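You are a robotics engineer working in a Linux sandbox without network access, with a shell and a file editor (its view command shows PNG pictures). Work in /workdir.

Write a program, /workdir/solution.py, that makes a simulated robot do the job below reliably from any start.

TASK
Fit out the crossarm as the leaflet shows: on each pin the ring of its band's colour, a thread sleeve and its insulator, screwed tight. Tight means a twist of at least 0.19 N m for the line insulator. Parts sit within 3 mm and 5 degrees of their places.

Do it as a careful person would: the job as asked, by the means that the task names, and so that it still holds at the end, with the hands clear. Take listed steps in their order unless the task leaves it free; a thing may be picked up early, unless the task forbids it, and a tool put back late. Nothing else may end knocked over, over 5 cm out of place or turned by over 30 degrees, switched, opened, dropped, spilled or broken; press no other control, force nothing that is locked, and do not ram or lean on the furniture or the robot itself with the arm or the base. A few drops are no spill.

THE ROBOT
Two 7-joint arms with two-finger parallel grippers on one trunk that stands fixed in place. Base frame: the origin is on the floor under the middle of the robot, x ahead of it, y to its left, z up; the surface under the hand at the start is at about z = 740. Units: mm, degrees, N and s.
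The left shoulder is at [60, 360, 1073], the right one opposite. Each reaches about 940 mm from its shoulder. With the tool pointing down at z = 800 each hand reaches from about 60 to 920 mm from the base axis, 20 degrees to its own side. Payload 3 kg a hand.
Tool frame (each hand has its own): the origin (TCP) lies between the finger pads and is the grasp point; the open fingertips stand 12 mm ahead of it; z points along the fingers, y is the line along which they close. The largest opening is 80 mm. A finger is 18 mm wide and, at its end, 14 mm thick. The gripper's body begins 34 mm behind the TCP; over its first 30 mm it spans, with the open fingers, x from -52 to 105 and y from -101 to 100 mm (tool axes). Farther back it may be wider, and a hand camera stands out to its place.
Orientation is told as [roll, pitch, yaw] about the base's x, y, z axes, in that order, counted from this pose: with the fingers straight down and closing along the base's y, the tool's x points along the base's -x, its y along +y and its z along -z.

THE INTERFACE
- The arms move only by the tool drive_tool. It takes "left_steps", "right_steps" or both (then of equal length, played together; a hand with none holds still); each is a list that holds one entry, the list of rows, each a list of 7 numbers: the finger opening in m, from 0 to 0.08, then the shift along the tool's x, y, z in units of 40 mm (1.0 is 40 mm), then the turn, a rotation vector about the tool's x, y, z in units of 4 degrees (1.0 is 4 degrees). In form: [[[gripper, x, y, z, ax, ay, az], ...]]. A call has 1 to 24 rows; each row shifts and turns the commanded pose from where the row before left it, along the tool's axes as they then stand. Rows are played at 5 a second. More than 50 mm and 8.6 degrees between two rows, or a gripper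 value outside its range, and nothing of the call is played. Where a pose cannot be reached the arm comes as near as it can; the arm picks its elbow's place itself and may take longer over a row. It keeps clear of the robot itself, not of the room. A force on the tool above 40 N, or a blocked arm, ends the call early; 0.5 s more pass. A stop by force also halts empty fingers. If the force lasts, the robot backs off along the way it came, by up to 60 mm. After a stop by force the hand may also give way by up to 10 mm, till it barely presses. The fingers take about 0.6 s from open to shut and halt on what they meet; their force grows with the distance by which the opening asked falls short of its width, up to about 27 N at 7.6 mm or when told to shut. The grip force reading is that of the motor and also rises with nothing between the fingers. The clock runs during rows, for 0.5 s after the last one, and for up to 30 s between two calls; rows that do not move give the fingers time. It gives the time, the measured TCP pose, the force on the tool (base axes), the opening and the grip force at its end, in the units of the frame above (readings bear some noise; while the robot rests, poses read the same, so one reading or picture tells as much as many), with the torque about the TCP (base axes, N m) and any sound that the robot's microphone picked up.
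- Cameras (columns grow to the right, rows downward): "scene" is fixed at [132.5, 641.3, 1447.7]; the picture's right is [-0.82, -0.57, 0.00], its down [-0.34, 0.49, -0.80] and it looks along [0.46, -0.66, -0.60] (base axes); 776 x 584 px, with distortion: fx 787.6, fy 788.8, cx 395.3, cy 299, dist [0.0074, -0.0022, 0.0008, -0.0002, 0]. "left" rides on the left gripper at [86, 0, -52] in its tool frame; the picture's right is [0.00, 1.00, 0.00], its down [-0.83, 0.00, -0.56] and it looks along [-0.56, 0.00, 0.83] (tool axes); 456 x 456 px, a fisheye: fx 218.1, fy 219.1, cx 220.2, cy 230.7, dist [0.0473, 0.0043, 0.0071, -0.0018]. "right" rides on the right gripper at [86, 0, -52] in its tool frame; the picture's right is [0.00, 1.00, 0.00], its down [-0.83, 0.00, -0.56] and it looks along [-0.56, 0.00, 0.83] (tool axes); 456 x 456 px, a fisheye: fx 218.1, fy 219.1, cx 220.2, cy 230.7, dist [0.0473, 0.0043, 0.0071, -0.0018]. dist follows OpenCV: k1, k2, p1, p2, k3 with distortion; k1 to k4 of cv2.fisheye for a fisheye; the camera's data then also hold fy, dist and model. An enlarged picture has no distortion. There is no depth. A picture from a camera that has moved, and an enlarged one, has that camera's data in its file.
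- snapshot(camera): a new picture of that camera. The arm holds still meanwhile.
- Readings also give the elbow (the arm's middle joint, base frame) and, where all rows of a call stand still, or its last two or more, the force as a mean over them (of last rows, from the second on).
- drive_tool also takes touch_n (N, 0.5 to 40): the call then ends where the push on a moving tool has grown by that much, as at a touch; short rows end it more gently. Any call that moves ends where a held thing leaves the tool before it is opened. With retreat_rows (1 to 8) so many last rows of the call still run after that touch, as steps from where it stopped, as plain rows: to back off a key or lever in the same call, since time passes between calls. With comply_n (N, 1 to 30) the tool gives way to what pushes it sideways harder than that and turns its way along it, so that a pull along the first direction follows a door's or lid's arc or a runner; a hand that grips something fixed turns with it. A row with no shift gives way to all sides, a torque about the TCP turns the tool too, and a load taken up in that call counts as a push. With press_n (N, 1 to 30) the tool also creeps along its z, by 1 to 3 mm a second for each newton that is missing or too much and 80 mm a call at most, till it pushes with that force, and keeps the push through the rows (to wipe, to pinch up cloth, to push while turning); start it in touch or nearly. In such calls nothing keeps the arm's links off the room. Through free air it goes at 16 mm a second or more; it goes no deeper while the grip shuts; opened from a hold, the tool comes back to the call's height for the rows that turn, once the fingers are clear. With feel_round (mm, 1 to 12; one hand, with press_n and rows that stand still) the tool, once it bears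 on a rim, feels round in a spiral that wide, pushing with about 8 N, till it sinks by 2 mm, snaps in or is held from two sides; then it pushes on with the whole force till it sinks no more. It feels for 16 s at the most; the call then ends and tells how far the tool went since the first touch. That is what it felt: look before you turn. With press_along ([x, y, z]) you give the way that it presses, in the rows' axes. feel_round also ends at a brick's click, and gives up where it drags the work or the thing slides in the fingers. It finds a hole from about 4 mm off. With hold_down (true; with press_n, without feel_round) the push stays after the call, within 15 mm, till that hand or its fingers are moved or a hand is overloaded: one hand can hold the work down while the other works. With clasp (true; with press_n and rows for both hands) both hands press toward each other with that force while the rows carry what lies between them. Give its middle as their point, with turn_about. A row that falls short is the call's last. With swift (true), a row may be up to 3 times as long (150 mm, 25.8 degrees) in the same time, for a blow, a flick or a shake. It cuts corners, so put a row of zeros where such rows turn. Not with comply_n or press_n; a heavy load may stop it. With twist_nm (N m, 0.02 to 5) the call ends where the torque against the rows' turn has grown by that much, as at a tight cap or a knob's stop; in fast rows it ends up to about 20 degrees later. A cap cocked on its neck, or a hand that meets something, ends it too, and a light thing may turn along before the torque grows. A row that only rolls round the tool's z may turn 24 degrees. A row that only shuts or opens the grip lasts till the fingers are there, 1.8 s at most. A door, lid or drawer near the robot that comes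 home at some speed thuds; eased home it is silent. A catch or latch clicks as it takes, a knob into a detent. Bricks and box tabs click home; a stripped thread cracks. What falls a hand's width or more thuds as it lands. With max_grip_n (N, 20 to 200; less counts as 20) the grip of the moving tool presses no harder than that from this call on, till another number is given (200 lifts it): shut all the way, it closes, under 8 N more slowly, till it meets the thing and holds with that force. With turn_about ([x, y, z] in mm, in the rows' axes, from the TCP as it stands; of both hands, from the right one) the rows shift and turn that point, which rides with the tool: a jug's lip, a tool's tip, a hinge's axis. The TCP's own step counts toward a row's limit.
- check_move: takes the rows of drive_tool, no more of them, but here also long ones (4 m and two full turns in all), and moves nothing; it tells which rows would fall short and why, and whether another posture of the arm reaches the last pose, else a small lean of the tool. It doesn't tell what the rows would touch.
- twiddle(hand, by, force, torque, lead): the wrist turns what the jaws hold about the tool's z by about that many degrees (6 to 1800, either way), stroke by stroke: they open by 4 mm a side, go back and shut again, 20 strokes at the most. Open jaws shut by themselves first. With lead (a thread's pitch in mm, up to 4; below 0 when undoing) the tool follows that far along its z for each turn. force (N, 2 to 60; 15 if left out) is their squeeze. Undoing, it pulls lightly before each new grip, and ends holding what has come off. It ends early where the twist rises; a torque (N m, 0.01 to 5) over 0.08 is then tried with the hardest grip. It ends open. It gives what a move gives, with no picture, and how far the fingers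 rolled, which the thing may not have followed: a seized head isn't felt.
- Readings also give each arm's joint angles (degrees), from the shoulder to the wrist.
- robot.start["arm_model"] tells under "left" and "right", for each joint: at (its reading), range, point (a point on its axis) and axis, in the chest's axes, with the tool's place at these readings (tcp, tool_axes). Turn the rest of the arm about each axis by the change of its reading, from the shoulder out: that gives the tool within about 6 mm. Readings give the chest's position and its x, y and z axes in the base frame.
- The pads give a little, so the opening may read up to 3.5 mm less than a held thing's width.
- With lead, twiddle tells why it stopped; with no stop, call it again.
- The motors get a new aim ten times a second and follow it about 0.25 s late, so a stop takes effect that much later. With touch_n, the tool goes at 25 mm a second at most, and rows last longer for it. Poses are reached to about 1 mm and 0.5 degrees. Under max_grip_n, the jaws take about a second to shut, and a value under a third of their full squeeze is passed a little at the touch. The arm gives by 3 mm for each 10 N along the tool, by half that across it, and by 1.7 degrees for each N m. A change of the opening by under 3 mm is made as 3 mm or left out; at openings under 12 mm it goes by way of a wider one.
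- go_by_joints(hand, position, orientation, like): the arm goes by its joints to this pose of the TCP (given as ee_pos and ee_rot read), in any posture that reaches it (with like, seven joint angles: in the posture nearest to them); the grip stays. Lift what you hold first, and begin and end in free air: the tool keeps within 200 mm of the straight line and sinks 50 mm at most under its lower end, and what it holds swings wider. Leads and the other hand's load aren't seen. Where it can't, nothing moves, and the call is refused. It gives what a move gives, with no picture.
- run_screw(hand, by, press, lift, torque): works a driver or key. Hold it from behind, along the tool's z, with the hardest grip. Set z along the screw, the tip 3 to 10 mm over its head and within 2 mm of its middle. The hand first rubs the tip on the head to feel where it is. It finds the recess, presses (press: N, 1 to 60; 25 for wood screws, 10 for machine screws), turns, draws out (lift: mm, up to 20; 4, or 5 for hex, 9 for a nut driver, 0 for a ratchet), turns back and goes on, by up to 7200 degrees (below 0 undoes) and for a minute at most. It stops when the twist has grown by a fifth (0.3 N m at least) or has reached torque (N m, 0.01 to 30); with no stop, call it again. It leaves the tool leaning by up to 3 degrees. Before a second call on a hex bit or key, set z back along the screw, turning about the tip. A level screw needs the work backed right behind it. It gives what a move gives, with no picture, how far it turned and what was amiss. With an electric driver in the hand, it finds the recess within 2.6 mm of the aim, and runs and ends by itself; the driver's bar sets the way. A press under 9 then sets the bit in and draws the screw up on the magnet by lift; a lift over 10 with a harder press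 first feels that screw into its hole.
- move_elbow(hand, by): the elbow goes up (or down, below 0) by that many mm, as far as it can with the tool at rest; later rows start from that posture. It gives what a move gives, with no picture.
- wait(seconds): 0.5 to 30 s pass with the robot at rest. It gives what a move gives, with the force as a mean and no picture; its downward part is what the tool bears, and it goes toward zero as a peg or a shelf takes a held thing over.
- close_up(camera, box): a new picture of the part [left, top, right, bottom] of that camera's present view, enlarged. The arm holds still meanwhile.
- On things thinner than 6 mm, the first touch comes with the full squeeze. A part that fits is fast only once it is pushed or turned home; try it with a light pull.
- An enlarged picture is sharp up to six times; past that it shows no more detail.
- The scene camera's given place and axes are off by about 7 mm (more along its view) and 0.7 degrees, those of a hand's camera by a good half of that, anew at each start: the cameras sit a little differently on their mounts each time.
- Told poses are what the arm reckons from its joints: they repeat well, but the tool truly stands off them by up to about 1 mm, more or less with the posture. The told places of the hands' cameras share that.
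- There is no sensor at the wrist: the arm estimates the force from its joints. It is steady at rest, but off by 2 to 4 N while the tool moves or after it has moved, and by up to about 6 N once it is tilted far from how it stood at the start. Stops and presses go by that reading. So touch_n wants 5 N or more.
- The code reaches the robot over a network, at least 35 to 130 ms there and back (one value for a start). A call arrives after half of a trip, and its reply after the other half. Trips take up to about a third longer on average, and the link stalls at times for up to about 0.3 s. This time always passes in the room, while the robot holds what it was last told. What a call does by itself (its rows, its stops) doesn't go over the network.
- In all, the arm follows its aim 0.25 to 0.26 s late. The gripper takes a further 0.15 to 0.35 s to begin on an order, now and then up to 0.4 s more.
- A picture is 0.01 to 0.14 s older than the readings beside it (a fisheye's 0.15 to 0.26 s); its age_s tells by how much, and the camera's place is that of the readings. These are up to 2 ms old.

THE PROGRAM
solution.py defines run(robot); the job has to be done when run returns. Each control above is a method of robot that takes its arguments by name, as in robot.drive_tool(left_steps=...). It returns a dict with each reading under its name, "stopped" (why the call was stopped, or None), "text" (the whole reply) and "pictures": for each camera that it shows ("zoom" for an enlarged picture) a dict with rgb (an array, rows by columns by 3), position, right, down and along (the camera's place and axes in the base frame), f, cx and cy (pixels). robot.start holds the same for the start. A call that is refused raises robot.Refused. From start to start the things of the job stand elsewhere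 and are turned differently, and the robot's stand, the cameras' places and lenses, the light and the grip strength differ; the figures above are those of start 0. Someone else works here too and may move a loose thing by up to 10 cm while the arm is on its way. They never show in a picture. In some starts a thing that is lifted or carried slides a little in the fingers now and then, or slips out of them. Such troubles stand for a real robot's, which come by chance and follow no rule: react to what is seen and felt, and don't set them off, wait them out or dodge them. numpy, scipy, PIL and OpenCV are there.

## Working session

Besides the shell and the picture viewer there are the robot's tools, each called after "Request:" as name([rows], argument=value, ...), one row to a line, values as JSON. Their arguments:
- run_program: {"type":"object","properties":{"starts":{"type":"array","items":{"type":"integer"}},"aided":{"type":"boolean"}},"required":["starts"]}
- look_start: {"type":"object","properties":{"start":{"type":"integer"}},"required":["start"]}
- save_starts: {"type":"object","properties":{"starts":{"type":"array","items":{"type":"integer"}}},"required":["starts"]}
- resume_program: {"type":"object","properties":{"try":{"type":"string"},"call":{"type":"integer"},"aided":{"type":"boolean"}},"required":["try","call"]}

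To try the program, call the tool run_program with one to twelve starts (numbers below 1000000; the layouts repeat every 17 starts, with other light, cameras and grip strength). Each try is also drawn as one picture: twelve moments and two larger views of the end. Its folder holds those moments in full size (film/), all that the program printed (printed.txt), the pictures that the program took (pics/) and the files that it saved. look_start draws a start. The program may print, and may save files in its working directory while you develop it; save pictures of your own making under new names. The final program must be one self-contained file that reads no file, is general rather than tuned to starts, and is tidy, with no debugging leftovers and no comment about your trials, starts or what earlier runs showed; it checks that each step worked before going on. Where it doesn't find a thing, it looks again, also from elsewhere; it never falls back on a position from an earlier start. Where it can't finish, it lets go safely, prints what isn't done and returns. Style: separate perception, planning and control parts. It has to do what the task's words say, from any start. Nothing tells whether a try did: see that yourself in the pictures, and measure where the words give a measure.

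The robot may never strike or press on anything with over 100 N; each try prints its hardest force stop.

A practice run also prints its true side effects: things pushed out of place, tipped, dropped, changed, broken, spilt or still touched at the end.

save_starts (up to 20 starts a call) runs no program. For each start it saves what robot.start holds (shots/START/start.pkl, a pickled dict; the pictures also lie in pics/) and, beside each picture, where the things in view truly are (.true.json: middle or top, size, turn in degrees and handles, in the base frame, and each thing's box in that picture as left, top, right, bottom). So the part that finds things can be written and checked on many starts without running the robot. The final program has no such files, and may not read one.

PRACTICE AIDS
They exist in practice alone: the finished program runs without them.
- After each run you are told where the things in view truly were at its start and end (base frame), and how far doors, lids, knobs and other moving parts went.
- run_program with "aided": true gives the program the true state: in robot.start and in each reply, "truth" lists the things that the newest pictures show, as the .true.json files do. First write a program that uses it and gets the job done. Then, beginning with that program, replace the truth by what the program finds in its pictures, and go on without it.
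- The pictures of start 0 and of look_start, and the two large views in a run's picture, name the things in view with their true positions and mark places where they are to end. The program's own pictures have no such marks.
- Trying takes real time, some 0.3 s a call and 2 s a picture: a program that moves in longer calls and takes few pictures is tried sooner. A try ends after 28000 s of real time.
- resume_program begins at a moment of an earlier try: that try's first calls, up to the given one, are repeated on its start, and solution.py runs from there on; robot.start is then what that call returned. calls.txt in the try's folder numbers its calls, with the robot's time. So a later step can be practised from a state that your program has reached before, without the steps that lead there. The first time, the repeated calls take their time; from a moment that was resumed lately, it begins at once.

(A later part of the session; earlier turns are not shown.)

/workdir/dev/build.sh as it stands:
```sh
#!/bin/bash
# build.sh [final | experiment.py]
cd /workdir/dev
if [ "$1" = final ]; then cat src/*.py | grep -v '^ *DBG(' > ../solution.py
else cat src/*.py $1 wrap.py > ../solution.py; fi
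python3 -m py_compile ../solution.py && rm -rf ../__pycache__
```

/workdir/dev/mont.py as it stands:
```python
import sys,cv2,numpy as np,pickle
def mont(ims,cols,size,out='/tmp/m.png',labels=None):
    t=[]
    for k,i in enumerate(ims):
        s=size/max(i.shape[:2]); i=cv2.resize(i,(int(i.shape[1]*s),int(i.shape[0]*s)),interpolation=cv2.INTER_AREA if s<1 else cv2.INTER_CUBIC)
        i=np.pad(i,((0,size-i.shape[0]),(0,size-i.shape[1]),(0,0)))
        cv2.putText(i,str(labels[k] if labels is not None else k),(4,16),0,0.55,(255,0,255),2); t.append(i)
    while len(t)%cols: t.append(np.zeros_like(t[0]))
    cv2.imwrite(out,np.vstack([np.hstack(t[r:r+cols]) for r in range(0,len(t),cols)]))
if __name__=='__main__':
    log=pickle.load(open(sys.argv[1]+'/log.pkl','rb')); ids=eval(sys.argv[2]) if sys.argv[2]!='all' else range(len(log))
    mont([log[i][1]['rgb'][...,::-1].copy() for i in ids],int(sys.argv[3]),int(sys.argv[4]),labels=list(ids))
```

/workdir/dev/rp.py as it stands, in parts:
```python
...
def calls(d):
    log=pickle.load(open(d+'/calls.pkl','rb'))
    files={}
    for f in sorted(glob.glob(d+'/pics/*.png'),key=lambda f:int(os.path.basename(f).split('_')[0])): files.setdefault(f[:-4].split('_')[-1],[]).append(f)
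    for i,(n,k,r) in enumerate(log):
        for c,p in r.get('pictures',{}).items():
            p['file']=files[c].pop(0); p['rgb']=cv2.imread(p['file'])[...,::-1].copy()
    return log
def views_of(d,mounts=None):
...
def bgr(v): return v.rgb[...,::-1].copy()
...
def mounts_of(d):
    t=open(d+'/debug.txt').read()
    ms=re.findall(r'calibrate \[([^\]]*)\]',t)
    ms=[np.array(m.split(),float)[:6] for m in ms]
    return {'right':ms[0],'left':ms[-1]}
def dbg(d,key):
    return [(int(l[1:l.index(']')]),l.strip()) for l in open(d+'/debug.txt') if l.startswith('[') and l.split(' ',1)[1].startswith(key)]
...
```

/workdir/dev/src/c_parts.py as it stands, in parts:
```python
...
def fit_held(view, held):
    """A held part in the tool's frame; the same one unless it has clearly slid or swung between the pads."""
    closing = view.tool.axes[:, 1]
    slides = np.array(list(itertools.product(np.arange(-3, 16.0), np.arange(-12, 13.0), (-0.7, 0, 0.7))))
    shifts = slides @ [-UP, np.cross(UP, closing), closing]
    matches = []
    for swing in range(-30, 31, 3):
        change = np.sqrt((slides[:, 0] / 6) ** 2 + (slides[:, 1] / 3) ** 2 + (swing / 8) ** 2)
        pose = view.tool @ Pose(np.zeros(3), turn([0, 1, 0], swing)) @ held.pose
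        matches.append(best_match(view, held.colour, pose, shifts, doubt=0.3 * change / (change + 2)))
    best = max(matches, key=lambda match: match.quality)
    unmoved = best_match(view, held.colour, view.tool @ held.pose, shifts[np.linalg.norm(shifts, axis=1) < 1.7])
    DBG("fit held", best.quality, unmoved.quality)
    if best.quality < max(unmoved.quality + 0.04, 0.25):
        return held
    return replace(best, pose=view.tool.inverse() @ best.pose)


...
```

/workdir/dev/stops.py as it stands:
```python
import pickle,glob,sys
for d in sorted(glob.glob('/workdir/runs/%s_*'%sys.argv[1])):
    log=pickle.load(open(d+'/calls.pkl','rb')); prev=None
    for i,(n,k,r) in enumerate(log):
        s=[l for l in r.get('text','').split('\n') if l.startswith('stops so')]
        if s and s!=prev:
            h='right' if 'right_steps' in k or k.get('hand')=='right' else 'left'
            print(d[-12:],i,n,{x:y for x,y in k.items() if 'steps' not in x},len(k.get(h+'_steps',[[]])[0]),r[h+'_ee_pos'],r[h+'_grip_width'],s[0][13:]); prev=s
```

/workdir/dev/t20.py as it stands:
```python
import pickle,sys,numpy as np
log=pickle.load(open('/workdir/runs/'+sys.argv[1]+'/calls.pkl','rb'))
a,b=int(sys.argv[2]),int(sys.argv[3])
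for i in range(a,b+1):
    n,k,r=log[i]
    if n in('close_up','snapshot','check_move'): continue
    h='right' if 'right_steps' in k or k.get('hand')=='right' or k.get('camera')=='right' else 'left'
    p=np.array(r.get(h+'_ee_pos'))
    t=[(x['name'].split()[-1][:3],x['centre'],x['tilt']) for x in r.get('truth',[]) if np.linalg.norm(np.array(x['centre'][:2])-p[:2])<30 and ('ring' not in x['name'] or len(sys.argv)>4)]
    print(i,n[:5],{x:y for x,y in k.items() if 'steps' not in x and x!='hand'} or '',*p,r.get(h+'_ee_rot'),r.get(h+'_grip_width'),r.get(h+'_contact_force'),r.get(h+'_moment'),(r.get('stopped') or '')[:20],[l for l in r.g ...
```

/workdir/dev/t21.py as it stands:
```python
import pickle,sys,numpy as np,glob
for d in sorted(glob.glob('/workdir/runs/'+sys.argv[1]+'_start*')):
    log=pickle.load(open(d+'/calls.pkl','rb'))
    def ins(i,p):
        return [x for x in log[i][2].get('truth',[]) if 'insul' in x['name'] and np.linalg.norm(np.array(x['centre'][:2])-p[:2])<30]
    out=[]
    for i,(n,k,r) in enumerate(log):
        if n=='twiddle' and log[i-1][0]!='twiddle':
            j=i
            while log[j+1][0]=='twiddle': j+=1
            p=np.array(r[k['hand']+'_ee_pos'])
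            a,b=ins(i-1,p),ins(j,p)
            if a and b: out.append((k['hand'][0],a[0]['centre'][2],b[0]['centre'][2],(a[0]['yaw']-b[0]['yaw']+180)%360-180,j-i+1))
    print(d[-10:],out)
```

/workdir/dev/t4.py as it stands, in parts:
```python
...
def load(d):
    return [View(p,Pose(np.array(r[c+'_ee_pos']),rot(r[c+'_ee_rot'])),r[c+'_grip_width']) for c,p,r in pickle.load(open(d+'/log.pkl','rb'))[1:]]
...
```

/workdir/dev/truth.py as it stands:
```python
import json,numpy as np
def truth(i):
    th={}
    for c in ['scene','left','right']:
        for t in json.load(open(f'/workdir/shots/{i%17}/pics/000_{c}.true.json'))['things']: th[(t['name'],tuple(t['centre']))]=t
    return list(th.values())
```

Request:
run_program(starts=[54,55,56,57,58,59,60,61,62,63], aided=true)

```text
start 54: the program ran to its end; ended at 939 s after 341 calls; force stops 0; side effects: none; picture: runs/042_start54/film.png
truly, at the start (base frame, mm): phase ring middle [349.0, -50.0, 748.0], turned 82.0 degrees; thread sleeve middle [653.0, -2.0, 755.0], turned 82.0 degrees; phase ring middle [525.0, 51.0, 748.0], turned -30.0 degrees; thread sleeve middle [639.0, 81.0, 755.0], turned -18.0 degrees; phase ring middle [466.0, 117.0, 748.0], turned -26.0 degrees; thread sleeve middle [417.0, -34.0, 755.0], turned -6.0 degrees; phase ring middle [472.0, -34.0, 748.0], turned 144.0 degrees; thread sleeve middle [483.0, -141.0, 755.0], turned 44.0 degrees; line insulator middle [661.0, 444.0, 782.0], turned -108.0 degrees; line insulator middle [687.0, -107.0, 782.0], turned -86.0 degrees; line insulator middle [687.0, -316.0, 782.0], turned -90.0 degrees; line insulator middle [695.0, 294.0, 782.0], turned 92.0 degrees
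truly, at the end (base frame, mm): phase ring middle [570.0, 370.0, 806.0], turned 166.0 degrees; phase ring middle [570.0, 170.0, 806.0], turned -95.0 degrees; phase ring middle [571.0, -30.0, 806.0], turned -75.0 degrees; line insulator middle [570.0, 370.0, 866.0], turned -139.0 degrees; line insulator middle [570.0, 170.0, 866.0], turned -32.0 degrees; line insulator middle [570.0, -30.0, 866.0], turned -77.0 degrees; line insulator middle [570.0, -230.0, 866.0], turned 33.0 degrees
done

start 55: the program ran to its end; ended at 902 s after 323 calls; force stops 0; side effects: none; picture: runs/042_start55/film.png
truly, at the start (base frame, mm): phase ring middle [550.0, 173.0, 748.0], turned -147.0 degrees; thread sleeve middle [485.0, 146.0, 755.0], turned 34.0 degrees; phase ring middle [460.0, 299.0, 748.0], turned -108.0 degrees; thread sleeve middle [517.0, 265.0, 755.0], turned 111.0 degrees; phase ring middle [532.0, 67.0, 748.0], turned 14.0 degrees; thread sleeve middle [767.0, 288.0, 755.0], turned -77.0 degrees; phase ring middle [771.0, 138.0, 748.0], turned -3.0 degrees; thread sleeve middle [701.0, 82.0, 755.0], turned 24.0 degrees; line insulator middle [796.0, 502.0, 782.0], turned 12.0 degrees; line insulator middle [715.0, -44.0, 782.0], turned -74.0 degrees; line insulator middle [433.0, -34.0, 782.0], turned -127.0 degrees; line insulator middle [567.0, 489.0, 782.0], turned -127.0 degrees; leaflet middle [914.0, 120.0, 873.0], turned -90.0 degrees
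truly, at the end (base frame, mm): phase ring middle [620.0, 220.0, 806.0], turned -125.0 degrees; phase ring middle [620.0, 19.0, 806.0], turned -53.0 degrees; phase ring middle [620.0, -179.0, 806.0], turned -61.0 degrees; line insulator middle [620.0, 420.0, 866.0], turned 4.0 degrees; line insulator middle [620.0, 20.0, 866.0], turned -91.0 degrees; line insulator middle [620.0, 220.0, 866.0], turned -88.0 degrees; line insulator middle [620.0, -180.0, 866.0], turned -21.0 degrees
done

start 56: the program ran to its end; ended at 905 s after 329 calls; force stops 0; side effects: none; picture: runs/042_start56/film.png
truly, at the start (base frame, mm): phase ring middle [451.0, -108.0, 748.0], turned 54.0 degrees; thread sleeve middle [751.0, 102.0, 755.0], turned 1.0 degrees; phase ring middle [815.0, 24.0, 748.0], turned 102.0 degrees; thread sleeve middle [621.0, 190.0, 755.0], turned -50.0 degrees; phase ring middle [549.0, -79.0, 748.0], turned 7.0 degrees; thread sleeve middle [540.0, -460.0, 755.0], turned 164.0 degrees; phase ring middle [504.0, -287.0, 748.0], turned 36.0 degrees; thread sleeve middle [610.0, -88.0, 755.0], turned 102.0 degrees; line insulator middle [829.0, 255.0, 782.0], turned -149.0 degrees; line insulator middle [783.0, -304.0, 782.0], turned -109.0 degrees; line insulator middle [646.0, -568.0, 782.0], turned -35.0 degrees; line insulator middle [733.0, -146.0, 782.0], turned -53.0 degrees
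truly, at the end (base frame, mm): phase ring middle [670.0, 170.0, 806.0], turned 80.0 degrees; thread sleeve middle [670.0, -30.0, 867.0], turned -72.0 degrees; phase ring middle [670.0, -30.0, 806.0], turned 162.0 degrees; thread sleeve middle [670.0, 170.0, 867.0], turned -107.0 degrees; phase ring middle [671.0, -230.0, 806.0], turned 49.0 degrees; line insulator middle [670.0, 170.0, 866.0], turned -166.0 degrees; line insulator middle [670.0, -30.0, 866.0], turned -56.0 degrees; line insulator middle [670.0, -230.0, 866.0], turned -14.0 degrees; line insulator middle [670.0, -430.0, 866.0], turned -5.0 degrees
done

start 57: the program ran to its end; ended at 912 s after 343 calls; force stops 0; side effects: none; picture: runs/042_start57/film.png
truly, at the start (base frame, mm): phase ring middle [461.0, 228.0, 748.0], turned -36.0 degrees; thread sleeve middle [527.0, -18.0, 755.0], turned 86.0 degrees; phase ring middle [735.0, 115.0, 748.0], turned -64.0 degrees; thread sleeve middle [497.0, 155.0, 755.0], turned -163.0 degrees; phase ring middle [715.0, -31.0, 748.0], turned 130.0 degrees; thread sleeve middle [671.0, 108.0, 755.0], turned 87.0 degrees; phase ring middle [577.0, 95.0, 748.0], turned 108.0 degrees; thread sleeve middle [465.0, -260.0, 755.0], turned -39.0 degrees; line insulator middle [727.0, 328.0, 782.0], turned -151.0 degrees; line insulator middle [737.0, -173.0, 782.0], turned -32.0 degrees; line insulator middle [751.0, -337.0, 782.0], turned 77.0 degrees; line insulator middle [736.0, 208.0, 782.0], turned -90.0 degrees; leaflet middle [912.0, 9.0, 873.0], turned -89.0 degrees
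truly, at the end (base frame, mm): phase ring middle [620.0, 320.0, 806.0], turned -18.0 degrees; phase ring middle [620.0, 120.0, 806.0], turned 17.0 degrees; phase ring middle [620.0, -80.0, 806.0], turned -153.0 degrees; phase ring middle [620.0, -280.0, 806.0], turned 159.0 degrees; line insulator middle [620.0, 320.0, 866.0], turned -145.0 degrees; line insulator middle [620.0, 120.0, 866.0], turned -9.0 degrees; line insulator middle [620.0, -80.0, 866.0], turned 105.0 degrees; line insulator middle [620.0, -280.0, 866.0], turned 164.0 degrees
done

start 58: the program ran to its end; ended at 981 s after 367 calls; force stops 1, the hardest at 40 N; side effects: none; picture: runs/042_start58/film.png
truly, at the start (base frame, mm): phase ring middle [476.0, 7.0, 748.0], turned -112.0 degrees; thread sleeve middle [668.0, 218.0, 755.0], turned -163.0 degrees; phase ring middle [709.0, 95.0, 748.0], turned -20.0 degrees; thread sleeve middle [437.0, 195.0, 755.0], turned -33.0 degrees; phase ring middle [552.0, 118.0, 748.0], turned 82.0 degrees; thread sleeve middle [749.0, -82.0, 755.0], turned 28.0 degrees; phase ring middle [544.0, -34.0, 748.0], turned 179.0 degrees; thread sleeve middle [600.0, -407.0, 755.0], turned 27.0 degrees; line insulator middle [685.0, 363.0, 782.0], turned 136.0 degrees; line insulator middle [486.0, -250.0, 782.0], turned -106.0 degrees; line insulator middle [752.0, -392.0, 782.0], turned 154.0 degrees; line insulator middle [755.0, 203.0, 782.0], turned 100.0 degrees
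truly, at the end (base frame, mm): phase ring middle [621.0, 270.0, 806.0], turned -173.0 degrees; phase ring middle [620.0, 70.0, 806.0], turned 59.0 degrees; phase ring middle [621.0, -130.0, 806.0], turned 1.0 degrees; line insulator middle [620.0, 270.0, 866.0], turned 154.0 degrees; line insulator middle [620.0, 70.0, 866.0], turned -66.0 degrees; line insulator middle [620.0, -130.0, 866.0], turned -178.0 degrees; line insulator middle [620.0, -330.0, 866.0], turned 26.0 degrees
setback: the fingers did not get the ring
done

start 59: the program ran to its end; ended at 969 s after 355 calls; force stops 0; side effects: none; picture: runs/042_start59/film.png
truly, at the start (base frame, mm): phase ring middle [688.0, 150.0, 748.0], turned -165.0 degrees; thread sleeve middle [581.0, 8.0, 755.0], turned -94.0 degrees; phase ring middle [474.0, 161.0, 748.0], turned -84.0 degrees; thread sleeve middle [391.0, -31.0, 755.0], turned -2.0 degrees; phase ring middle [565.0, 411.0, 748.0], turned -41.0 degrees; thread sleeve middle [552.0, -109.0, 755.0], turned -90.0 degrees; phase ring middle [406.0, 55.0, 748.0], turned 23.0 degrees; thread sleeve middle [560.0, 205.0, 755.0], turned 156.0 degrees; line insulator middle [782.0, 498.0, 782.0], turned -89.0 degrees; line insulator middle [715.0, 35.0, 782.0], turned 52.0 degrees; line insulator middle [420.0, -169.0, 782.0], turned 67.0 degrees; line insulator middle [714.0, 246.0, 782.0], turned 177.0 degrees
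truly, at the end (base frame, mm): phase ring middle [620.0, 419.0, 806.0], turned 153.0 degrees; phase ring middle [620.0, 221.0, 806.0], turned -90.0 degrees; phase ring middle [619.0, 20.0, 806.0], turned -122.0 degrees; phase ring middle [620.0, -179.0, 806.0], turned -4.0 degrees; line insulator middle [620.0, 420.0, 866.0], turned -98.0 degrees; line insulator middle [620.0, 220.0, 866.0], turned 26.0 degrees; line insulator middle [620.0, 20.0, 866.0], turned 94.0 degrees; line insulator middle [620.0, -180.0, 866.0], turned -179.0 degrees
done

start 60: the program ran to its end; ended at 990 s after 373 calls; force stops 0; side effects: none; picture: runs/042_start60/film.png
truly, at the start (base frame, mm): phase ring middle [491.0, -72.0, 748.0], turned -116.0 degrees; thread sleeve middle [752.0, -258.0, 755.0], turned 50.0 degrees; phase ring middle [805.0, -46.0, 748.0], turned 179.0 degrees; thread sleeve middle [610.0, -86.0, 755.0], turned 125.0 degrees; phase ring middle [632.0, 77.0, 748.0], turned 17.0 degrees; thread sleeve middle [566.0, -93.0, 755.0], turned 18.0 degrees; phase ring middle [612.0, -325.0, 748.0], turned 62.0 degrees; thread sleeve middle [711.0, -105.0, 755.0], turned 12.0 degrees; line insulator middle [834.0, 281.0, 782.0], turned -82.0 degrees; line insulator middle [787.0, -163.0, 782.0], turned -11.0 degrees; line insulator middle [737.0, -355.0, 782.0], turned 131.0 degrees; line insulator middle [747.0, 53.0, 782.0], turned 129.0 degrees
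truly, at the end (base frame, mm): phase ring middle [670.0, 270.0, 806.0], turned -94.0 degrees; thread sleeve middle [670.0, -330.0, 867.0], turned 32.0 degrees; phase ring middle [670.0, 70.0, 806.0], turned 178.0 degrees; phase ring middle [670.0, -129.0, 806.0], turned 92.0 degrees; thread sleeve middle [671.0, 70.0, 867.0], turned -151.0 degrees; phase ring middle [670.0, -330.0, 806.0], turned 102.0 degrees; thread sleeve middle [670.0, -130.0, 867.0], turned 70.0 degrees; line insulator middle [670.0, 270.0, 866.0], turned -110.0 degrees; line insulator middle [670.0, 70.0, 866.0], turned 21.0 degrees; line insulator middle [670.0, -130.0, 866.0], turned -171.0 degrees; line insulator middle [670.0, -330.0, 866.0], turned 41.0 degrees
setback: stopped in row 6 (left hand): the held thing left the tool
done

start 61: the program ran to its end; ended at 972 s after 348 calls; force stops 0; side effects: none; picture: runs/042_start61/film.png
truly, at the start (base frame, mm): phase ring middle [501.0, -294.0, 748.0], turned 110.0 degrees; thread sleeve middle [696.0, -4.0, 755.0], turned -70.0 degrees; phase ring middle [653.0, 107.0, 748.0], turned -164.0 degrees; thread sleeve middle [522.0, 233.0, 755.0], turned 61.0 degrees; phase ring middle [680.0, -134.0, 748.0], turned -142.0 degrees; thread sleeve middle [532.0, 101.0, 755.0], turned -125.0 degrees; phase ring middle [450.0, 8.0, 748.0], turned -161.0 degrees; thread sleeve middle [680.0, -330.0, 755.0], turned 10.0 degrees; line insulator middle [442.0, 142.0, 782.0], turned -10.0 degrees; line insulator middle [690.0, -242.0, 782.0], turned 83.0 degrees; line insulator middle [804.0, -375.0, 782.0], turned 29.0 degrees; line insulator middle [704.0, 343.0, 782.0], turned -98.0 degrees
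truly, at the end (base frame, mm): phase ring middle [570.0, 270.0, 806.0], turned 46.0 degrees; phase ring middle [570.0, 70.0, 806.0], turned 142.0 degrees; phase ring middle [570.0, -130.0, 806.0], turned 134.0 degrees; line insulator middle [570.0, 270.0, 866.0], turned 9.0 degrees; line insulator middle [570.0, 70.0, 866.0], turned 105.0 degrees; line insulator middle [570.0, -130.0, 866.0], turned 56.0 degrees; line insulator middle [570.0, -330.0, 866.0], turned 158.0 degrees
done

start 62: the program ran to its end; ended at 1016 s after 379 calls; force stops 0; side effects: none; picture: runs/042_start62/film.png
truly, at the start (base frame, mm): phase ring middle [658.0, 18.0, 748.0], turned 101.0 degrees; thread sleeve middle [556.0, -187.0, 755.0], turned 113.0 degrees; phase ring middle [523.0, 67.0, 748.0], turned 101.0 degrees; thread sleeve middle [427.0, -160.0, 755.0], turned 170.0 degrees; phase ring middle [416.0, -28.0, 748.0], turned -132.0 degrees; thread sleeve middle [579.0, -387.0, 755.0], turned 46.0 degrees; phase ring middle [520.0, -110.0, 748.0], turned -52.0 degrees; thread sleeve middle [654.0, -145.0, 755.0], turned -5.0 degrees; line insulator middle [757.0, 332.0, 782.0], turned -75.0 degrees; line insulator middle [719.0, -287.0, 782.0], turned -86.0 degrees; line insulator middle [767.0, -444.0, 782.0], turned 47.0 degrees; line insulator middle [695.0, 226.0, 782.0], turned -94.0 degrees
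truly, at the end (base frame, mm): phase ring middle [621.0, 220.0, 806.0], turned -150.0 degrees; phase ring middle [620.0, 21.0, 806.0], turned 105.0 degrees; phase ring middle [621.0, -180.0, 806.0], turned -142.0 degrees; line insulator middle [620.0, 220.0, 866.0], turned -95.0 degrees; line insulator middle [620.0, 20.0, 866.0], turned -66.0 degrees; line insulator middle [620.0, -180.0, 866.0], turned 74.0 degrees; line insulator middle [620.0, -380.0, 866.0], turned -62.0 degrees
setback: the fingers did not get the ring
done

start 63: the program ran to its end; ended at 971 s after 372 calls; force stops 0; side effects: none; picture: runs/042_start63/film.png
truly, at the start (base frame, mm): phase ring middle [715.0, 82.0, 748.0], turned -48.0 degrees; thread sleeve middle [457.0, 45.0, 755.0], turned -40.0 degrees; phase ring middle [695.0, 149.0, 748.0], turned -8.0 degrees; thread sleeve middle [585.0, 121.0, 755.0], turned 90.0 degrees; phase ring middle [666.0, 479.0, 748.0], turned 1.0 degrees; thread sleeve middle [754.0, 14.0, 755.0], turned 32.0 degrees; phase ring middle [832.0, -244.0, 748.0], turned -111.0 degrees; thread sleeve middle [575.0, 218.0, 755.0], turned -73.0 degrees; line insulator middle [728.0, 332.0, 782.0], turned 8.0 degrees; line insulator middle [727.0, -179.0, 782.0], turned 157.0 degrees; line insulator middle [490.0, -56.0, 782.0], turned 23.0 degrees; line insulator middle [525.0, 423.0, 782.0], turned 173.0 degrees; leaflet middle [910.0, 109.0, 873.0], turned -90.0 degrees
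truly, at the end (base frame, mm): phase ring middle [620.0, 420.0, 806.0], turned -81.0 degrees; phase ring middle [620.0, 219.0, 806.0], turned -66.0 degrees; phase ring middle [620.0, 19.0, 806.0], turned 61.0 degrees; phase ring middle [620.0, -180.0, 806.0], turned 133.0 degrees; line insulator middle [620.0, 420.0, 866.0], turned 29.0 degrees; line insulator middle [620.0, 20.0, 866.0], turned -161.0 degrees; line insulator middle [620.0, 220.0, 866.0], turned 58.0 degrees; line insulator middle [620.0, -180.0, 866.0], turned 176.0 degrees
setback: stopped in row 7 (left hand): the held thing left the tool
done
```

```bash
cd /workdir/dev; python3 t21.py 042 | cut -c1-200; python3 stops.py 042; for s in 58 60 62 63; do echo == $s; grep -B4 -A4 TROUBLE ../runs/042_start$s/debug.txt | cut -c1-200; done; grep -c clings ../runs/042*/debug.txt; grep felt ../runs/042*/debug.txt
```

```text
42_start54 [('l', 878.0, 866.0, -28.0, 1), ('l', 866.0, 866.0, 25.0, 1), ('l', 878.0, 866.0, 0.0, 1), ('l', 866.0, 866.0, 0.0, 1), ('r', 878.0, 866.0, -29.0, 1), ('r', 866.0, 866.0, 29.0, 1), ('r', 87
42_start55 [('l', 878.0, 866.0, -28.0, 1), ('l', 866.0, 866.0, 26.0, 1), ('l', 878.0, 866.0, 2.0, 1), ('l', 866.0, 866.0, -3.0, 1), ('l', 878.0, 866.0, -3.0, 1), ('l', 866.0, 866.0, 1.0, 1), ('r', 878
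42_start56 [('l', 878.0, 866.0, -11.0, 1), ('l', 866.0, 866.0, 8.0, 1), ('r', 878.0, 866.0, -9.0, 1), ('r', 866.0, 866.0, 5.0, 1), ('r', 878.0, 866.0, -29.0, 1), ('r', 866.0, 866.0, 30.0, 1), ('r', 87
42_start57 [('l', 878.0, 866.0, -3.0, 1), ('l', 878.0, 866.0, 0.0, 1), ('l', 866.0, 866.0, -1.0, 1), ('r', 878.0, 866.0, -41.0, 1), ('r', 866.0, 866.0, 39.0, 1), ('r', 878.0, 866.0, 0.0, 1), ('r', 866
42_start58 [('l', 878.0, 866.0, -1.0, 1), ('l', 866.0, 866.0, 0.0, 1), ('l', 866.0, 866.0, -1.0, 1), ('l', 878.0, 866.0, 0.0, 1), ('l', 866.0, 866.0, -2.0, 1), ('r', 878.0, 866.0, -29.0, 1), ('r', 866
42_start59 [('l', 878.0, 866.0, 0.0, 1), ('l', 866.0, 866.0, -3.0, 1), ('l', 878.0, 866.0, 0.0, 1), ('l', 866.0, 866.0, -1.0, 1), ('l', 878.0, 866.0, -10.0, 1), ('l', 866.0, 866.0, 8.0, 1), ('r', 878.
42_start60 [('l', 878.0, 866.0, 0.0, 1), ('l', 866.0, 866.0, 0.0, 1), ('l', 878.0, 866.0, -9.0, 1), ('l', 866.0, 866.0, 7.0, 1), ('r', 878.0, 866.0, -11.0, 1), ('r', 866.0, 866.0, 8.0, 1), ('r', 878.0
42_start61 [('l', 878.0, 866.0, -39.0, 1), ('l', 866.0, 866.0, 38.0, 1), ('l', 878.0, 866.0, -1.0, 1), ('l', 866.0, 866.0, 0.0, 1), ('r', 878.0, 866.0, -40.0, 1), ('r', 866.0, 866.0, 39.0, 1), ('r', 8
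42_start62 [('l', 878.0, 866.0, -1.0, 1), ('l', 866.0, 866.0, 0.0, 1), ('l', 878.0, 866.0, -3.0, 1), ('l', 866.0, 866.0, 1.0, 1), ('r', 878.0, 866.0, -29.0, 1), ('r', 866.0, 866.0, 28.0, 1), ('r', 878
42_start63 [('l', 878.0, 866.0, -30.0, 1), ('l', 866.0, 866.0, 29.0, 1), ('l', 878.0, 866.0, -1.0, 1), ('l', 866.0, 866.0, -2.0, 1), ('l', 878.0, 866.0, 0.0, 1), ('l', 866.0, 866.0, -2.0, 1), ('r', 87
/042_start58 249 twiddle {'hand': 'left', 'by': 1080.0, 'torque': 0.5, 'lead': 4.0} 0 [620.2, 270.0, 889.0] 49.4  1, the hardest at 40 N
== 58
  1.45] 0.91
[56] parts [('brown', [487.0, -250.0], 0.75), ('brown', [753.0, -391.0], 0.68), ('brown', [685.0, 361.0], 0.68), ('white', [757.0, 202.0], 0.69), ('orange', [602.0, -410.0], 0.83), ('orange', [437.0, 
[60] examine yellow [-2.2   0.13  0.  ] [476.17   6.32 748.  ] 1.0 T:[-0.2, 0.7, 0.0]/0
[67] pick left yellow 0.05 0.0 [ 0.63 -0.62  0.3 ] 0 0 pin  T:[27.8, 48.7, 0.0]/0
[67] TROUBLE work_on ['yellow', 'ring'] the fingers did not get the ring 
[75] examine yellow [-0.79 -0.38  0.  ] [503.8   54.98 748.  ] 1.0 T:[0.2, 0.0, 0.0]/0
[81] pick left yellow 0.24 34.8 [0.1  0.02 0.6 ] 0 0 pin  T:[-0.8, 0.0, 0.0]/0
[83] fit held 0.8 0.8
[83] hold yellow 1.0 [0. 0. 0.] 0  T:[-0.5, 0.4, -0.0]/0 0
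== 60
[142] on pin sleeve 1.5 T:[0.3, -0.6, -0.5]/0
[146] examine orange [ 1.51 -1.39  0.  ] [565.78 -92.92 755.5 ] 1.0 T:[0.2, -0.1, -0.5]/0
[146] bore 0.91 0.4 0.4
[150] pick left orange 0.19 21.1 [ 0.42 -0.08 -0.6 ] 0 0 pin  T:[0.2, -1.1, 0.5]/0
[151] TROUBLE work_on ['green', 'sleeve'] stopped in row 6 (left hand): the held thing left the tool 
[159] examine orange [ 4.48 -3.25  0.  ] [545.85 -56.55 755.5 ] 0.23 T:[8.1, 2.6, -4.5]/90
[162] examine2 [553.97 -53.92 750.4 ] [0.22 0.98 0.  ] 0.82 T:[0.0, -0.1, 0.6]/90
[165] bore 0.58 1.5 0.7
[170] pick left orange 14.39 30.6 [-0.07 -0.28  0.9 ] 0 0 aside  T:[0.0, -1.1, -0.4]/90
== 62
[76] ring step 1.34 800.5
[76] on pin ring 2.5 T:[0.4, 0.5, 0.0]/0
[80] examine green [-0.24  1.32  0.  ] [524.18  66.72 748.  ] 0.96 T:[-1.2, 0.3, 0.0]/0
[85] pick left green 0.15 0.0 [-0.08 -0.12  1.3 ] 0 0 pin  T:[-70.2, 33.3, 0.0]/0
[85] TROUBLE work_on ['green', 'ring'] the fingers did not get the ring 
[93] examine green [-0.13 -0.52  0.  ] [454.97  99.67 748.  ] 0.98 T:[-1.0, 0.3, 0.0]/0
[98] pick left green 0.01 35.1 [ 0.23 -0.17  0.8 ] 0 0 pin  T:[0.0, 0.3, 0.0]/0
[100] fit held 0.8 0.8
[100] hold green 0.98 [0. 0. 0.] 0  T:[-0.0, 1.0, 0.0]/0 0
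== 63
[150] on pin sleeve 0.5 T:[-0.3, -1.2, -0.5]/0
[154] examine orange [-1.46 -0.11  0.  ] [584.96 122.03 755.5 ] 1.0 T:[0.0, -1.0, -0.5]/0
[154] bore 0.89 5.2 1.0
[158] pick left orange 7.24 20.6 [-0.15 -0.33 -0.55] 20 20 pin  T:[0.0, -0.0, 0.5]/0
[159] TROUBLE work_on ['green', 'sleeve'] stopped in row 7 (left hand): the held thing left the tool 
[167] examine orange [-2.95 -2.35  0.  ] [582.35 198.79 755.5 ] 0.44 T:[-6.3, 1.2, -4.5]/90
[170] examine2 [576.9  200.14 750.4 ] [ 0.14 -0.99  0.  ] 0.81 T:[-0.9, -0.1, 0.6]/90
[173] bore -0.58 13.2 3.7
[178] pick left orange 27.17 30.4 [-0.1  -0.34 -0.99] 30 5 aside  T:[-0.9, -0.1, -0.4]/90
../runs/042_start54/debug.txt:0
../runs/042_start55/debug.txt:0
../runs/042_start56/debug.txt:0
../runs/042_start57/debug.txt:0
../runs/042_start58/debug.txt:0
../runs/042_start59/debug.txt:0
../runs/042_start60/debug.txt:0
../runs/042_start61/debug.txt:0
../runs/042_start62/debug.txt:0
../runs/042_start63/debug.txt:0
../runs/042_start54/debug.txt:[164] felt sleeve -0.2 [ 2.  -1.1  0.8]
../runs/042_start56/debug.txt:[147] felt sleeve 0.5 [-3.7  1.7  9.9]
../runs/042_start58/debug.txt:[193] felt sleeve -0.1 [1.  0.9 0.5]
../runs/042_start58/debug.txt:[217] felt sleeve 14.44 [3.  1.9 1.5]
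../runs/042_start58/debug.txt:[222] felt sleeve -2.02 [ 2.6  1.9 -0.3]
../runs/042_start59/debug.txt:[159] felt sleeve -1.33 [0.4 0.8 2. ]
../runs/042_start59/debug.txt:[179] felt sleeve -0.29 [-0.3 -0.7  1.6]
../runs/042_start59/debug.txt:[220] felt sleeve 0.2 [ 0.2 -0.4 -0.2]
../runs/042_start60/debug.txt:[199] felt sleeve 0.77 [ 1.9  1.9 -0.8]
../runs/042_start63/debug.txt:[211] felt sleeve 0.26 [ 0.1 -0.1 -2.1]
../runs/042_start63/debug.txt:[251] felt sleeve -0.29 [ 0.1  1.2 -0.2]
```

```bash
cd /workdir/dev; grep -B4 -A3 "felt" ../runs/042*/debug.txt | grep -v "fit held\|on pin q" | sed 's/.*042_//; s/.debug.txt//' | cut -c1-150; python3 t20.py 042_start58 213 226 | cut -c1-200
```

```text
start54-[156] pick left orange 2.15 20.8 [-0.24 -0.2   0.1 ] 0 0 pin  T:[0.4, -0.9, 0.5]/0
start54-[158] hold orange 1.0 [0. 0. 0.] 0  T:[0.8, -0.2, -0.1]/0 0
start54-[163] lowered sleeve 25.6 [-0.1 -0.3 -1.8]
start54:[164] felt sleeve -0.2 [ 2.  -1.1  0.8]
start54-[168] on pin sleeve -1.5 T:[-0.8, 0.4, -0.5]/0
start54-[174] examine orange [ 0.77 -0.06  0.  ] [417.34 -34.17 755.5 ] 1.0 T:[-0.3, 0.2, -0.5]/0
--
start56-[141] pick left orange 5.03 19.9 [-0.85  0.27 -1.89] 30 30 pin  T:[-0.1, 0.1, 0.5]/0
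start56-[143] hold orange 1.0 [0. 0. 0.] 0  T:[0.1, -0.2, -0.6]/0 0
start56-[146] lowered sleeve 25.2 [-1.2  0.1  0.7]
start56:[147] felt sleeve 0.5 [-3.7  1.7  9.9]
start56-[154] on pin sleeve -1.5 T:[-0.3, 1.3, -0.5]/0
start56-[158] examine orange [-0.9  -1.25  0.  ] [750.83 101.07 755.5 ] 1.0 T:[0.2, 0.9, -0.5]/0
--
start58-[188] pick right orange 0.26 20.5 [-0.32 -0.4  -1.2 ] 0 0 pin  T:[-0.4, -0.3, 0.5]/0
start58-[190] hold orange 1.0 [0. 0. 0.] 0  T:[-0.3, 0.2, 0.3]/0 0
start58-[192] lowered sleeve 26.3 [1.4 0.1 0.7]
start58:[193] felt sleeve -0.1 [1.  0.9 0.5]
start58-[199] on pin sleeve -0.5 T:[-1.6, 0.6, -0.5]/0
start58-[203] examine orange [ 0.77 -2.16  0.  ] [ 600.74 -407.6   755.5 ] 1.0 T:[-0.7, 0.6, -0.5]/0
--
start58-[209] hold orange 0.58 [-3.13  0.    3.06] 12 MOVED T:[-0.1, 0.4, 0.1]/0 0
start58-[211] hold orange 0.58 [0. 0. 0.] 0  T:[-2.9, -2.3, 1.7]/12 0
start58-[216] lowered sleeve 16.72 [3.9 3.3 0.8]
start58:[217] felt sleeve 14.44 [3.  1.9 1.5]
start58-[219] hold orange 0.58 [0. 0. 0.] 0  T:[-3.3, -3.7, 1.2]/10 0
start58-[221] lowered sleeve 21.21 [4.6 1.8 1.2]
start58:[222] felt sleeve -2.02 [ 2.6  1.9 -0.3]
start58-[226] on pin sleeve 0.0 T:[-0.6, -1.1, -0.5]/0
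start58-[231] examine brown [-2.12 -1.89  0.  ] [685.47 362.7  782.5 ] 0.92 T:[-0.5, 0.3, -0.5]/0
--
start59-[155] hold orange 0.65 [-0.43 -0.    1.45] 3 MOVED T:[0.1, -0.4, -0.6]/0 0
start59-[157] hold orange 0.65 [0. 0. 0.] 0  T:[-1.2, 0.5, 0.8]/3 0
start59-[158] lowered sleeve 23.96 [-1.1  0.   0. ]
start59:[159] felt sleeve -1.33 [0.4 0.8 2. ]
start59-[163] on pin sleeve -1.5 T:[-1.9, -0.6, -0.5]/0
start59-[167] examine orange [-1.7   1.97  0.  ] [580.75   8.99 755.5 ] 1.0 T:[0.3, -1.0, -0.5]/0
--
start59-[171] pick left orange 7.12 20.0 [-0.25 -0.09 -0.89] 30 30 pin  T:[0.3, 0.0, 0.5]/0
start59-[173] hold orange 1.0 [0. 0. 0.] 0  T:[0.1, -0.5, -0.4]/0 0
start59-[178] lowered sleeve 25.31 [-2.1 -1.4  0.6]
start59:[179] felt sleeve -0.29 [-0.3 -0.7  1.6]
start59-[185] on pin sleeve -0.5 T:[-1.9, -0.0, -0.5]/0
start59-[189] examine orange [2.05 0.92 0.  ] [391.87 -30.03 755.5 ] 1.0 T:[-0.9, -1.0, -0.5]/0
--
start59-[214] pick right orange 0.89 21.0 [-0.66 -0.08  0.6 ] 0 0 pin  T:[-0.1, -0.9, 0.5]/0
start59-[216] hold orange 1.0 [0. 0. 0.] 0  T:[-0.4, -0.1, 0.7]/0 0
start59-[219] lowered sleeve 26.1 [ 0.1 -1.8  1.5]
start59:[220] felt sleeve 0.2 [ 0.2 -0.4 -0.2]
start59-[224] on pin sleeve -0.5 T:[-0.7, -1.6, -0.5]/0
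start59-[229] examine brown [ 0.89 -0.35  0.  ] [782.41 498.36 782.5 ] 0.86 T:[-0.4, -0.4, -0.5]/0
--
start60-[195] pick left orange 8.13 20.0 [-0.56  0.22 -0.21] 50 40 pin  T:[-0.5, -0.3, 0.6]/89
start60-[197] hold orange 0.79 [0. 0. 0.] 0  T:[-0.5, -0.8, -0.2]/1 0
start60-[198] lowered sleeve 8.05 [ 2.9  0.7 -0.8]
start60:[199] felt sleeve 0.77 [ 1.9  1.9 -0.8]
start60-[204] on pin sleeve 1.5 T:[1.3, -1.0, -0.5]/0
start60-[209] examine orange [2.26 2.87 0.  ] [ 711.49 -103.97  755.5 ] 0.79 T:[-0.5, -1.0, -0.5]/0
--
start63-[202] pick left orange 8.11 20.2 [-0.13  0.53 -0.91] 50 40 pin  T:[-0.5, 0.3, 0.6]/90
start63-[205] hold orange 0.92 [0. 0. 0.] 0  T:[1.0, -2.5, 0.1]/4 0
start63-[210] lowered sleeve 26.17 [-1.1  0.7 -1.6]
start63:[211] felt sleeve 0.26 [ 0.1 -0.1 -2.1]
start63-[215] on pin sleeve 1.0 T:[-0.5, -1.0, -0.5]/0
start63-[219] examine orange [-0.95  0.24  0.  ] [457.57  44.9  755.5 ] 1.0 T:[-0.6, 0.1, -0.5]/0
--
start63-[243] pick left orange 2.26 21.1 [ 0.47 -0.22 -0.1 ] 10 10 pin  T:[-0.4, -0.3, 0.5]/0
start63-[245] hold orange 1.0 [0. 0. 0.] 0  T:[0.2, -0.8, 0.5]/0 0
start63-[250] lowered sleeve 25.0 [0.2 0.4 1. ]
start63:[251] felt sleeve -0.29 [ 0.1  1.2 -0.2]
start63-[255] on pin sleeve -1.0 T:[-2.4, -0.2, -0.5]/0
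start63-[259] examine brown [-0.19 -0.64  0.  ] [728.63 332.8  782.5 ] 0.88 T:[-0.6, -0.8, -0.5]/0
213 drive  615.2 -334.4 911.8 [-0.2, -22.1, 45.1] 20.5 [1.9, 0.3, 0.7] [-0.05, 0.09, -0.21]   [('sle', [617.0, -332.0, 911.0], 12)]
214 drive  616.2 -334.2 911.7 [-0.2, -22.1, 45.1] 20.5 [1.9, 0.5, 1.1] [0.03, 0.23, -0.16]   [('sle', [618.0, -332.0, 911.0], 12)]
215 drive  616.4 -335.2 911.8 [-0.2, -22.1, 45.1] 20.5 [2.0, 0.5, 0.0] [0.04, 0.27, -0.24]   [('sle', [618.0, -333.0, 911.0], 12)]
216 drive {'touch_n': 6.0} 616.3 -333.9 886.9 [-0.5, -22.3, 45.4] 20.5 [3.9, 3.3, 0.8] [0.16, 0.15, -0.29] stopped in row 11 (r  [('sle', [618.0, -332.0, 886.0], 12)]
217 drive {'press_n': 9.0, 'press_along': [0.37945615952900513, 0.008073875450934048, 0.9251744892347072], 'feel_round': 3.5} 617.3 -333.2 884.7 [-0.6, -21.6, 46.0] 20.2 [3.0, 1.9, 1.5] [-0.16, 0.24, 
218 drive  615.5 -334.1 912.5 [0.0, -22.1, 44.9] 20.2 [1.6, -0.3, 0.2] [0.11, 0.18, 0.0]   [('sle', [617.0, -332.0, 911.0], 10)]
220 drive  615.4 -334.6 912.3 [0.0, -22.1, 44.9] 20.2 [1.3, -0.8, 0.7] [0.23, 0.23, 0.05]   [('sle', [617.0, -333.0, 911.0], 10)]
221 drive {'touch_n': 6.0} 616.4 -334.0 891.4 [0.0, -22.2, 45.0] 20.2 [4.6, 1.8, 1.2] [0.16, 0.17, 0.06] stopped in row 10 (r  [('sle', [618.0, -332.0, 890.0], 10)]
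222 drive {'press_n': 9.0, 'press_along': [0.37784078681846706, -2.7755575615628914e-17, 0.9258705848099947], 'feel_round': 3.5} 618.7 -331.9 868.8 [-0.6, -16.1, 45.1] 20.2 [2.6, 1.9, -0.3] [0.02, -0.
223 drive  618.7 -331.9 868.8 [-0.6, -16.1, 45.1] 37.3 [1.1, 1.1, -0.1] [0.02, -0.11, -0.07]   [('sle', [620.0, -331.0, 867.0], 0)]
224 drive  618.8 -331.6 924.0 [-0.6, -16.1, 45.1] 37.3 [2.0, -0.2, 0.3] [0.08, 0.14, 0.01]   [('sle', [620.0, -331.0, 867.0], 0)]
225 drive  620.6 -329.8 927.9 [0.1, -0.2, 44.9] 37.3 [1.6, -0.3, 0.8] [0.09, 0.07, -0.2]   [('sle', [620.0, -331.0, 867.0], 0)]
```

```bash
cd /workdir/dev; cat > t44.py <<'E'
from rp import *
ims=[]
for d,cs in (('042_start58',(209,211,190)),('042_start59',(155,216)),('042_start63',(205,))):
    d='/workdir/runs/'+d
    V=views_of(d,mounts_of(d)); log=pickle.load(open(d+'/calls.pkl','rb'))
    for c in cs:
        v=V[c]; ims.append(bgr(v))
        print(c,[l for i,l in dbg(d,'fit held') if i==c])
mont(ims,3,456)
E
python3 t44.py
```

```text
209 ['[209] fit held 0.58 0.53']
211 ['[211] fit held 0.63 0.63']
190 ['[190] fit held 0.48 0.48']
155 ['[155] fit held 0.65 0.56']
216 ['[216] fit held 0.44 0.49']
205 ['[205] fit held 0.63 0.67']
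```

View /tmp/m.png

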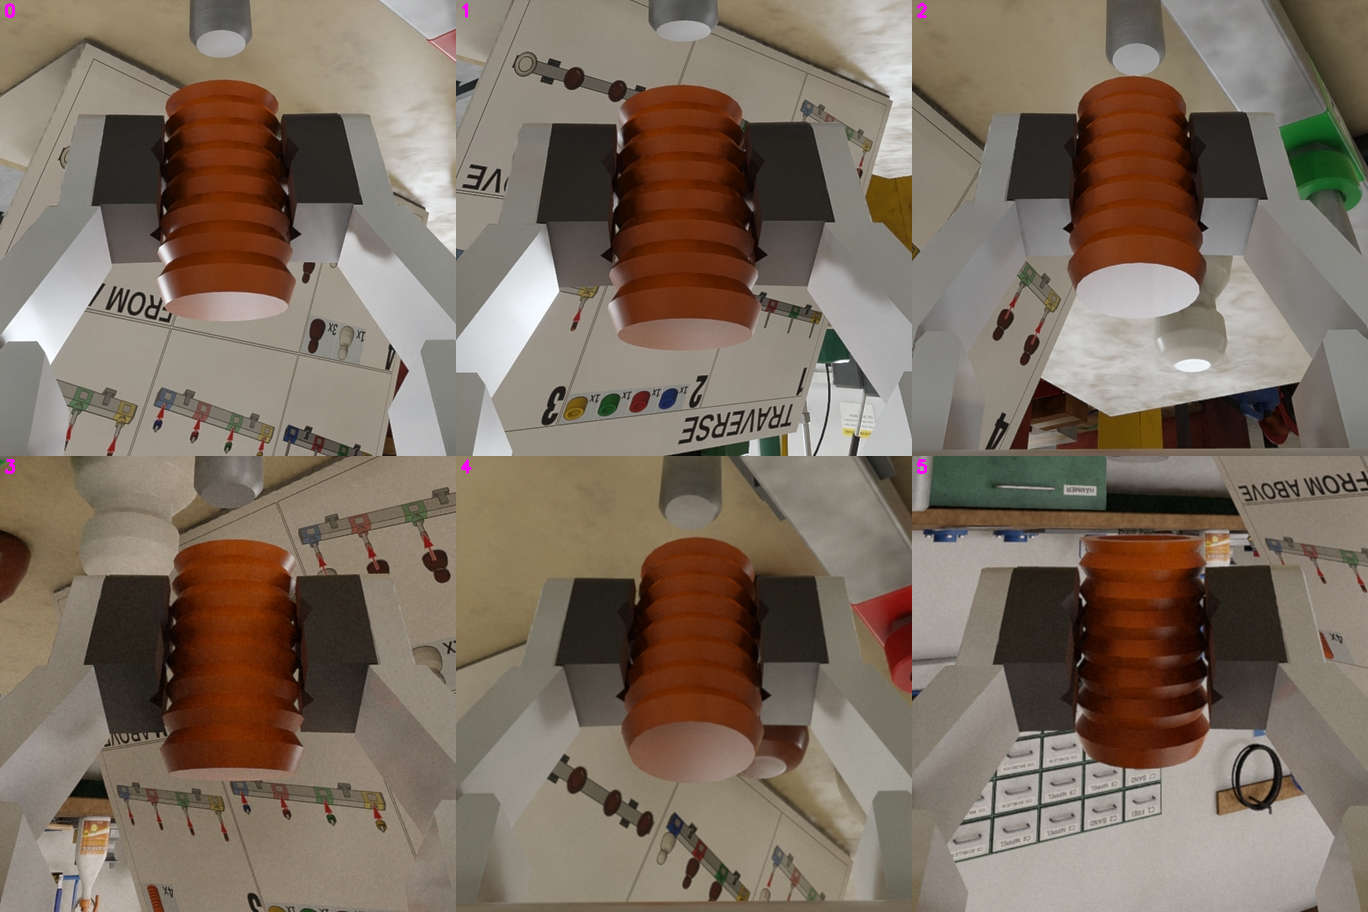

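```bash
cd /workdir/dev; cat > t45.py <<'E'
import glob,re,numpy as np,collections
n=collections.Counter()
for f in sorted(glob.glob('/workdir/runs/0[234]*/debug.txt')):
    L=open(f).read().split('\n')
    for a,b in zip(L,L[1:]):
        m=re.match(r'\[(\d+)\] fit held ([\d.-]+) ([\d.-]+)',a)
        k=re.match(r'\[\d+\] hold (\w+) \S+ \[([^\]]*)\] (\d+) (MOVED)? ?T:\[([^\]]*)\]/(\d+) (\d+)',b)
        if m and k:
            T=np.array(k[5].split(','),float); kind={'orange':'sleeve','brown':'ins','white':'ins'}.get(k[1],'ring'); n[kind]+=1
            gain=float(m[2])-float(m[3]); tilt=abs(int(k[6])-int(k[7]))
            if k[4] or np.linalg.norm(T)>2.3 or gain>0.03: print(f[14:25],m[1],kind,'gain %.2f'%gain,m[2],k[4] or '-',np.array(k[2].split(),float),k[3],'true',T,tilt)
print(n)
E
python3 t45.py | sort -k3,3 -k5,5n
```

```text
Counter({'ins': 95, 'sleeve': 89, 'ring': 83})
032_start48 352 ins gain 0.04 0.47 - [0. 0. 0.] 0 true [1.3 1.3 0.8] 2
032_start49 320 ins gain 0.04 0.18 - [0. 0. 0.] 0 true [-0.9 -1.6 -1.2] 0
032_start45 322 ins gain 0.09 0.41 MOVED [ 2.13 -0.   -0.89] 3 true [-0.   1.  -0.8] 3
042_start63 101 ring gain 0.21 0.69 MOVED [ 0.68 -0.7   1.88] 0 true [-0.9 -0.6 -2. ] 1
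032_start46 106 ring gain 0.25 0.74 MOVED [0.01 0.69 3.  ] 0 true [ 0.6  0.5 -2.4] 0
042_start55 115 ring gain 0.56 0.74 MOVED [ 0.71 -0.72  3.94] 0 true [-0.2 -0.2 -4.2] 0
042_start63 205 sleeve gain -0.04 0.63 - [0. 0. 0.] 0 true [ 1.  -2.5  0.1] 4
042_start58 211 sleeve gain 0.00 0.63 - [0. 0. 0.] 0 true [-2.9 -2.3  1.7] 12
042_start58 219 sleeve gain 0.00 0.73 - [0. 0. 0.] 0 true [-3.3 -3.7  1.2] 10
042_start58 209 sleeve gain 0.05 0.58 MOVED [-3.13  0.    3.06] 12 true [-0.1  0.4  0.1] 0
042_start60 172 sleeve gain 0.06 0.65 MOVED [-3.31  0.7   2.  ] 0 true [-0.3 -0.3 -0.6] 0
042_start59 155 sleeve gain 0.09 0.65 MOVED [-0.43 -0.    1.45] 3 true [ 0.1 -0.4 -0.6] 0
032_start48 197 sleeve gain 0.23 0.52 MOVED [ 2.98 -0.7  -0.77] 6 true [-1.1 -2.8  1.6] 10
```

```bash
cd /workdir/dev; sed -i 's/unmoved.quality + 0.04, 0.25/unmoved.quality + 0.12, 0.25/' src/c_parts.py; ./build.sh final; cd ..; python3 -m pyflakes solution.py 2>&1 | head; awk 'length>120 {print FILENAME": "FNR": "length}' solution.py; grep -n "DBG\|TRUE\|truth\|_tb" solution.py; wc solution.py; python3 - <<'E'
import ast,re,collections
src=open('/workdir/solution.py').read(); t=ast.parse(src)
names=collections.Counter(re.findall(r'[A-Za-z_][A-Za-z_0-9]*',src))
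for n in ast.walk(t):
    if isinstance(n,(ast.FunctionDef,ast.ClassDef)) and names[n.name]<2: print('unused def',n.name)
    if isinstance(n,ast.Name) and isinstance(n.ctx,ast.Store) and names[n.id]<2: print('unused name',n.id)
    if isinstance(n,ast.Attribute) and isinstance(n.ctx,ast.Store) and names[n.attr]<2: print('unused attr',n.attr)
    if isinstance(n,ast.FunctionDef):
        st={x.id for x in ast.walk(n) if isinstance(x,ast.Name) and isinstance(x.ctx,ast.Store)}|{a.arg for a in n.args.args}
        ld={x.id for x in ast.walk(n) if isinstance(x,ast.Name) and isinstance(x.ctx,ast.Load)}
        if st-ld-{'_','self'}: print(n.name,st-ld-{'_','self'})
for w in ('force','told','table"','NUT_TOP','PALM','cramped','short_by'): print(w,names[w])
E
grep -n "\.force\b\|\"table\"" solution.py; grep -n -B3 -A3 "^# ====" solution.py | grep -v "^--" | cut -c1-100 | head -80
```

```text
python3.13: No module named pyflakes
solution.py: 702: 121
solution.py: 905: 122
solution.py: 1090: 124
 1922 10491 91241 solution.py
unused def run
unused def __matmul__
force 8
told 4
table" 0
NUT_TOP 4
PALM 4
cramped 5
short_by 8
275:    "table": lambda a, b, v: np.minimum.reduce([ramp(np.abs(b + 0.1 * np.maximum(v, -0.5)), 0.12, 0.06),
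13-from scipy.spatial.transform import Rotation
14-from scipy.stats import qmc
15-
16:# ============================================================================
17-# Model: what the leaflet asks for, and the shapes of the things and the hand
18:# ============================================================================
19-
20-HANDS = ("left", "right")
21-BAND_COLOURS = ("yellow", "green", "red", "blue")
249-        return sum(pin.colour_for(KIND_OF[colour]) == colour and KIND_OF[colour] not in pin.done
250-
251-
252:# ============================================================================
253-# Perception
254:# ============================================================================
255-
256-def ramp(value, zero, one):
257-    return np.clip((value - zero) / (one - zero), 0, 1)
792-                                  doubt=0.03 * np.linalg.norm(shifts[:, :2], axis=1)))
793-    best = max(matches, key=lambda match: match.quality)
794-    return best.pose.origin[2] if best.quality > 0.38 else None
795:# ============================================================================
796-# Planning
797:# ============================================================================
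798-
799-SIDE = {"left": 1, "right": -1}
800-SHOULDER = {hand: np.array([60.0, 360.0 * side, 1073.0]) for hand, side in SIDE.items()}
1293-    return [pose for cost, pose in sorted(found, key=lambda option: option[0]) if cost < np.inf
1294-
1295-
1296:# ============================================================================
1297-# Control
1298:# ============================================================================
1299-
1300-class Trouble(Exception):
1301-    """A step did not go as it should."""
1523-                self._follow(self._way([rocked, gripping], self.ROW_SHIFT, 3))
1524-
1525-
1526:# ============================================================================
1527-# The job
1528:# ============================================================================
1529-
1530-SURVEY_Z = 1100.0
1531-SURVEY_STOPS = ((480, 380), (700, 340), (670, 80), (460, 100))
```

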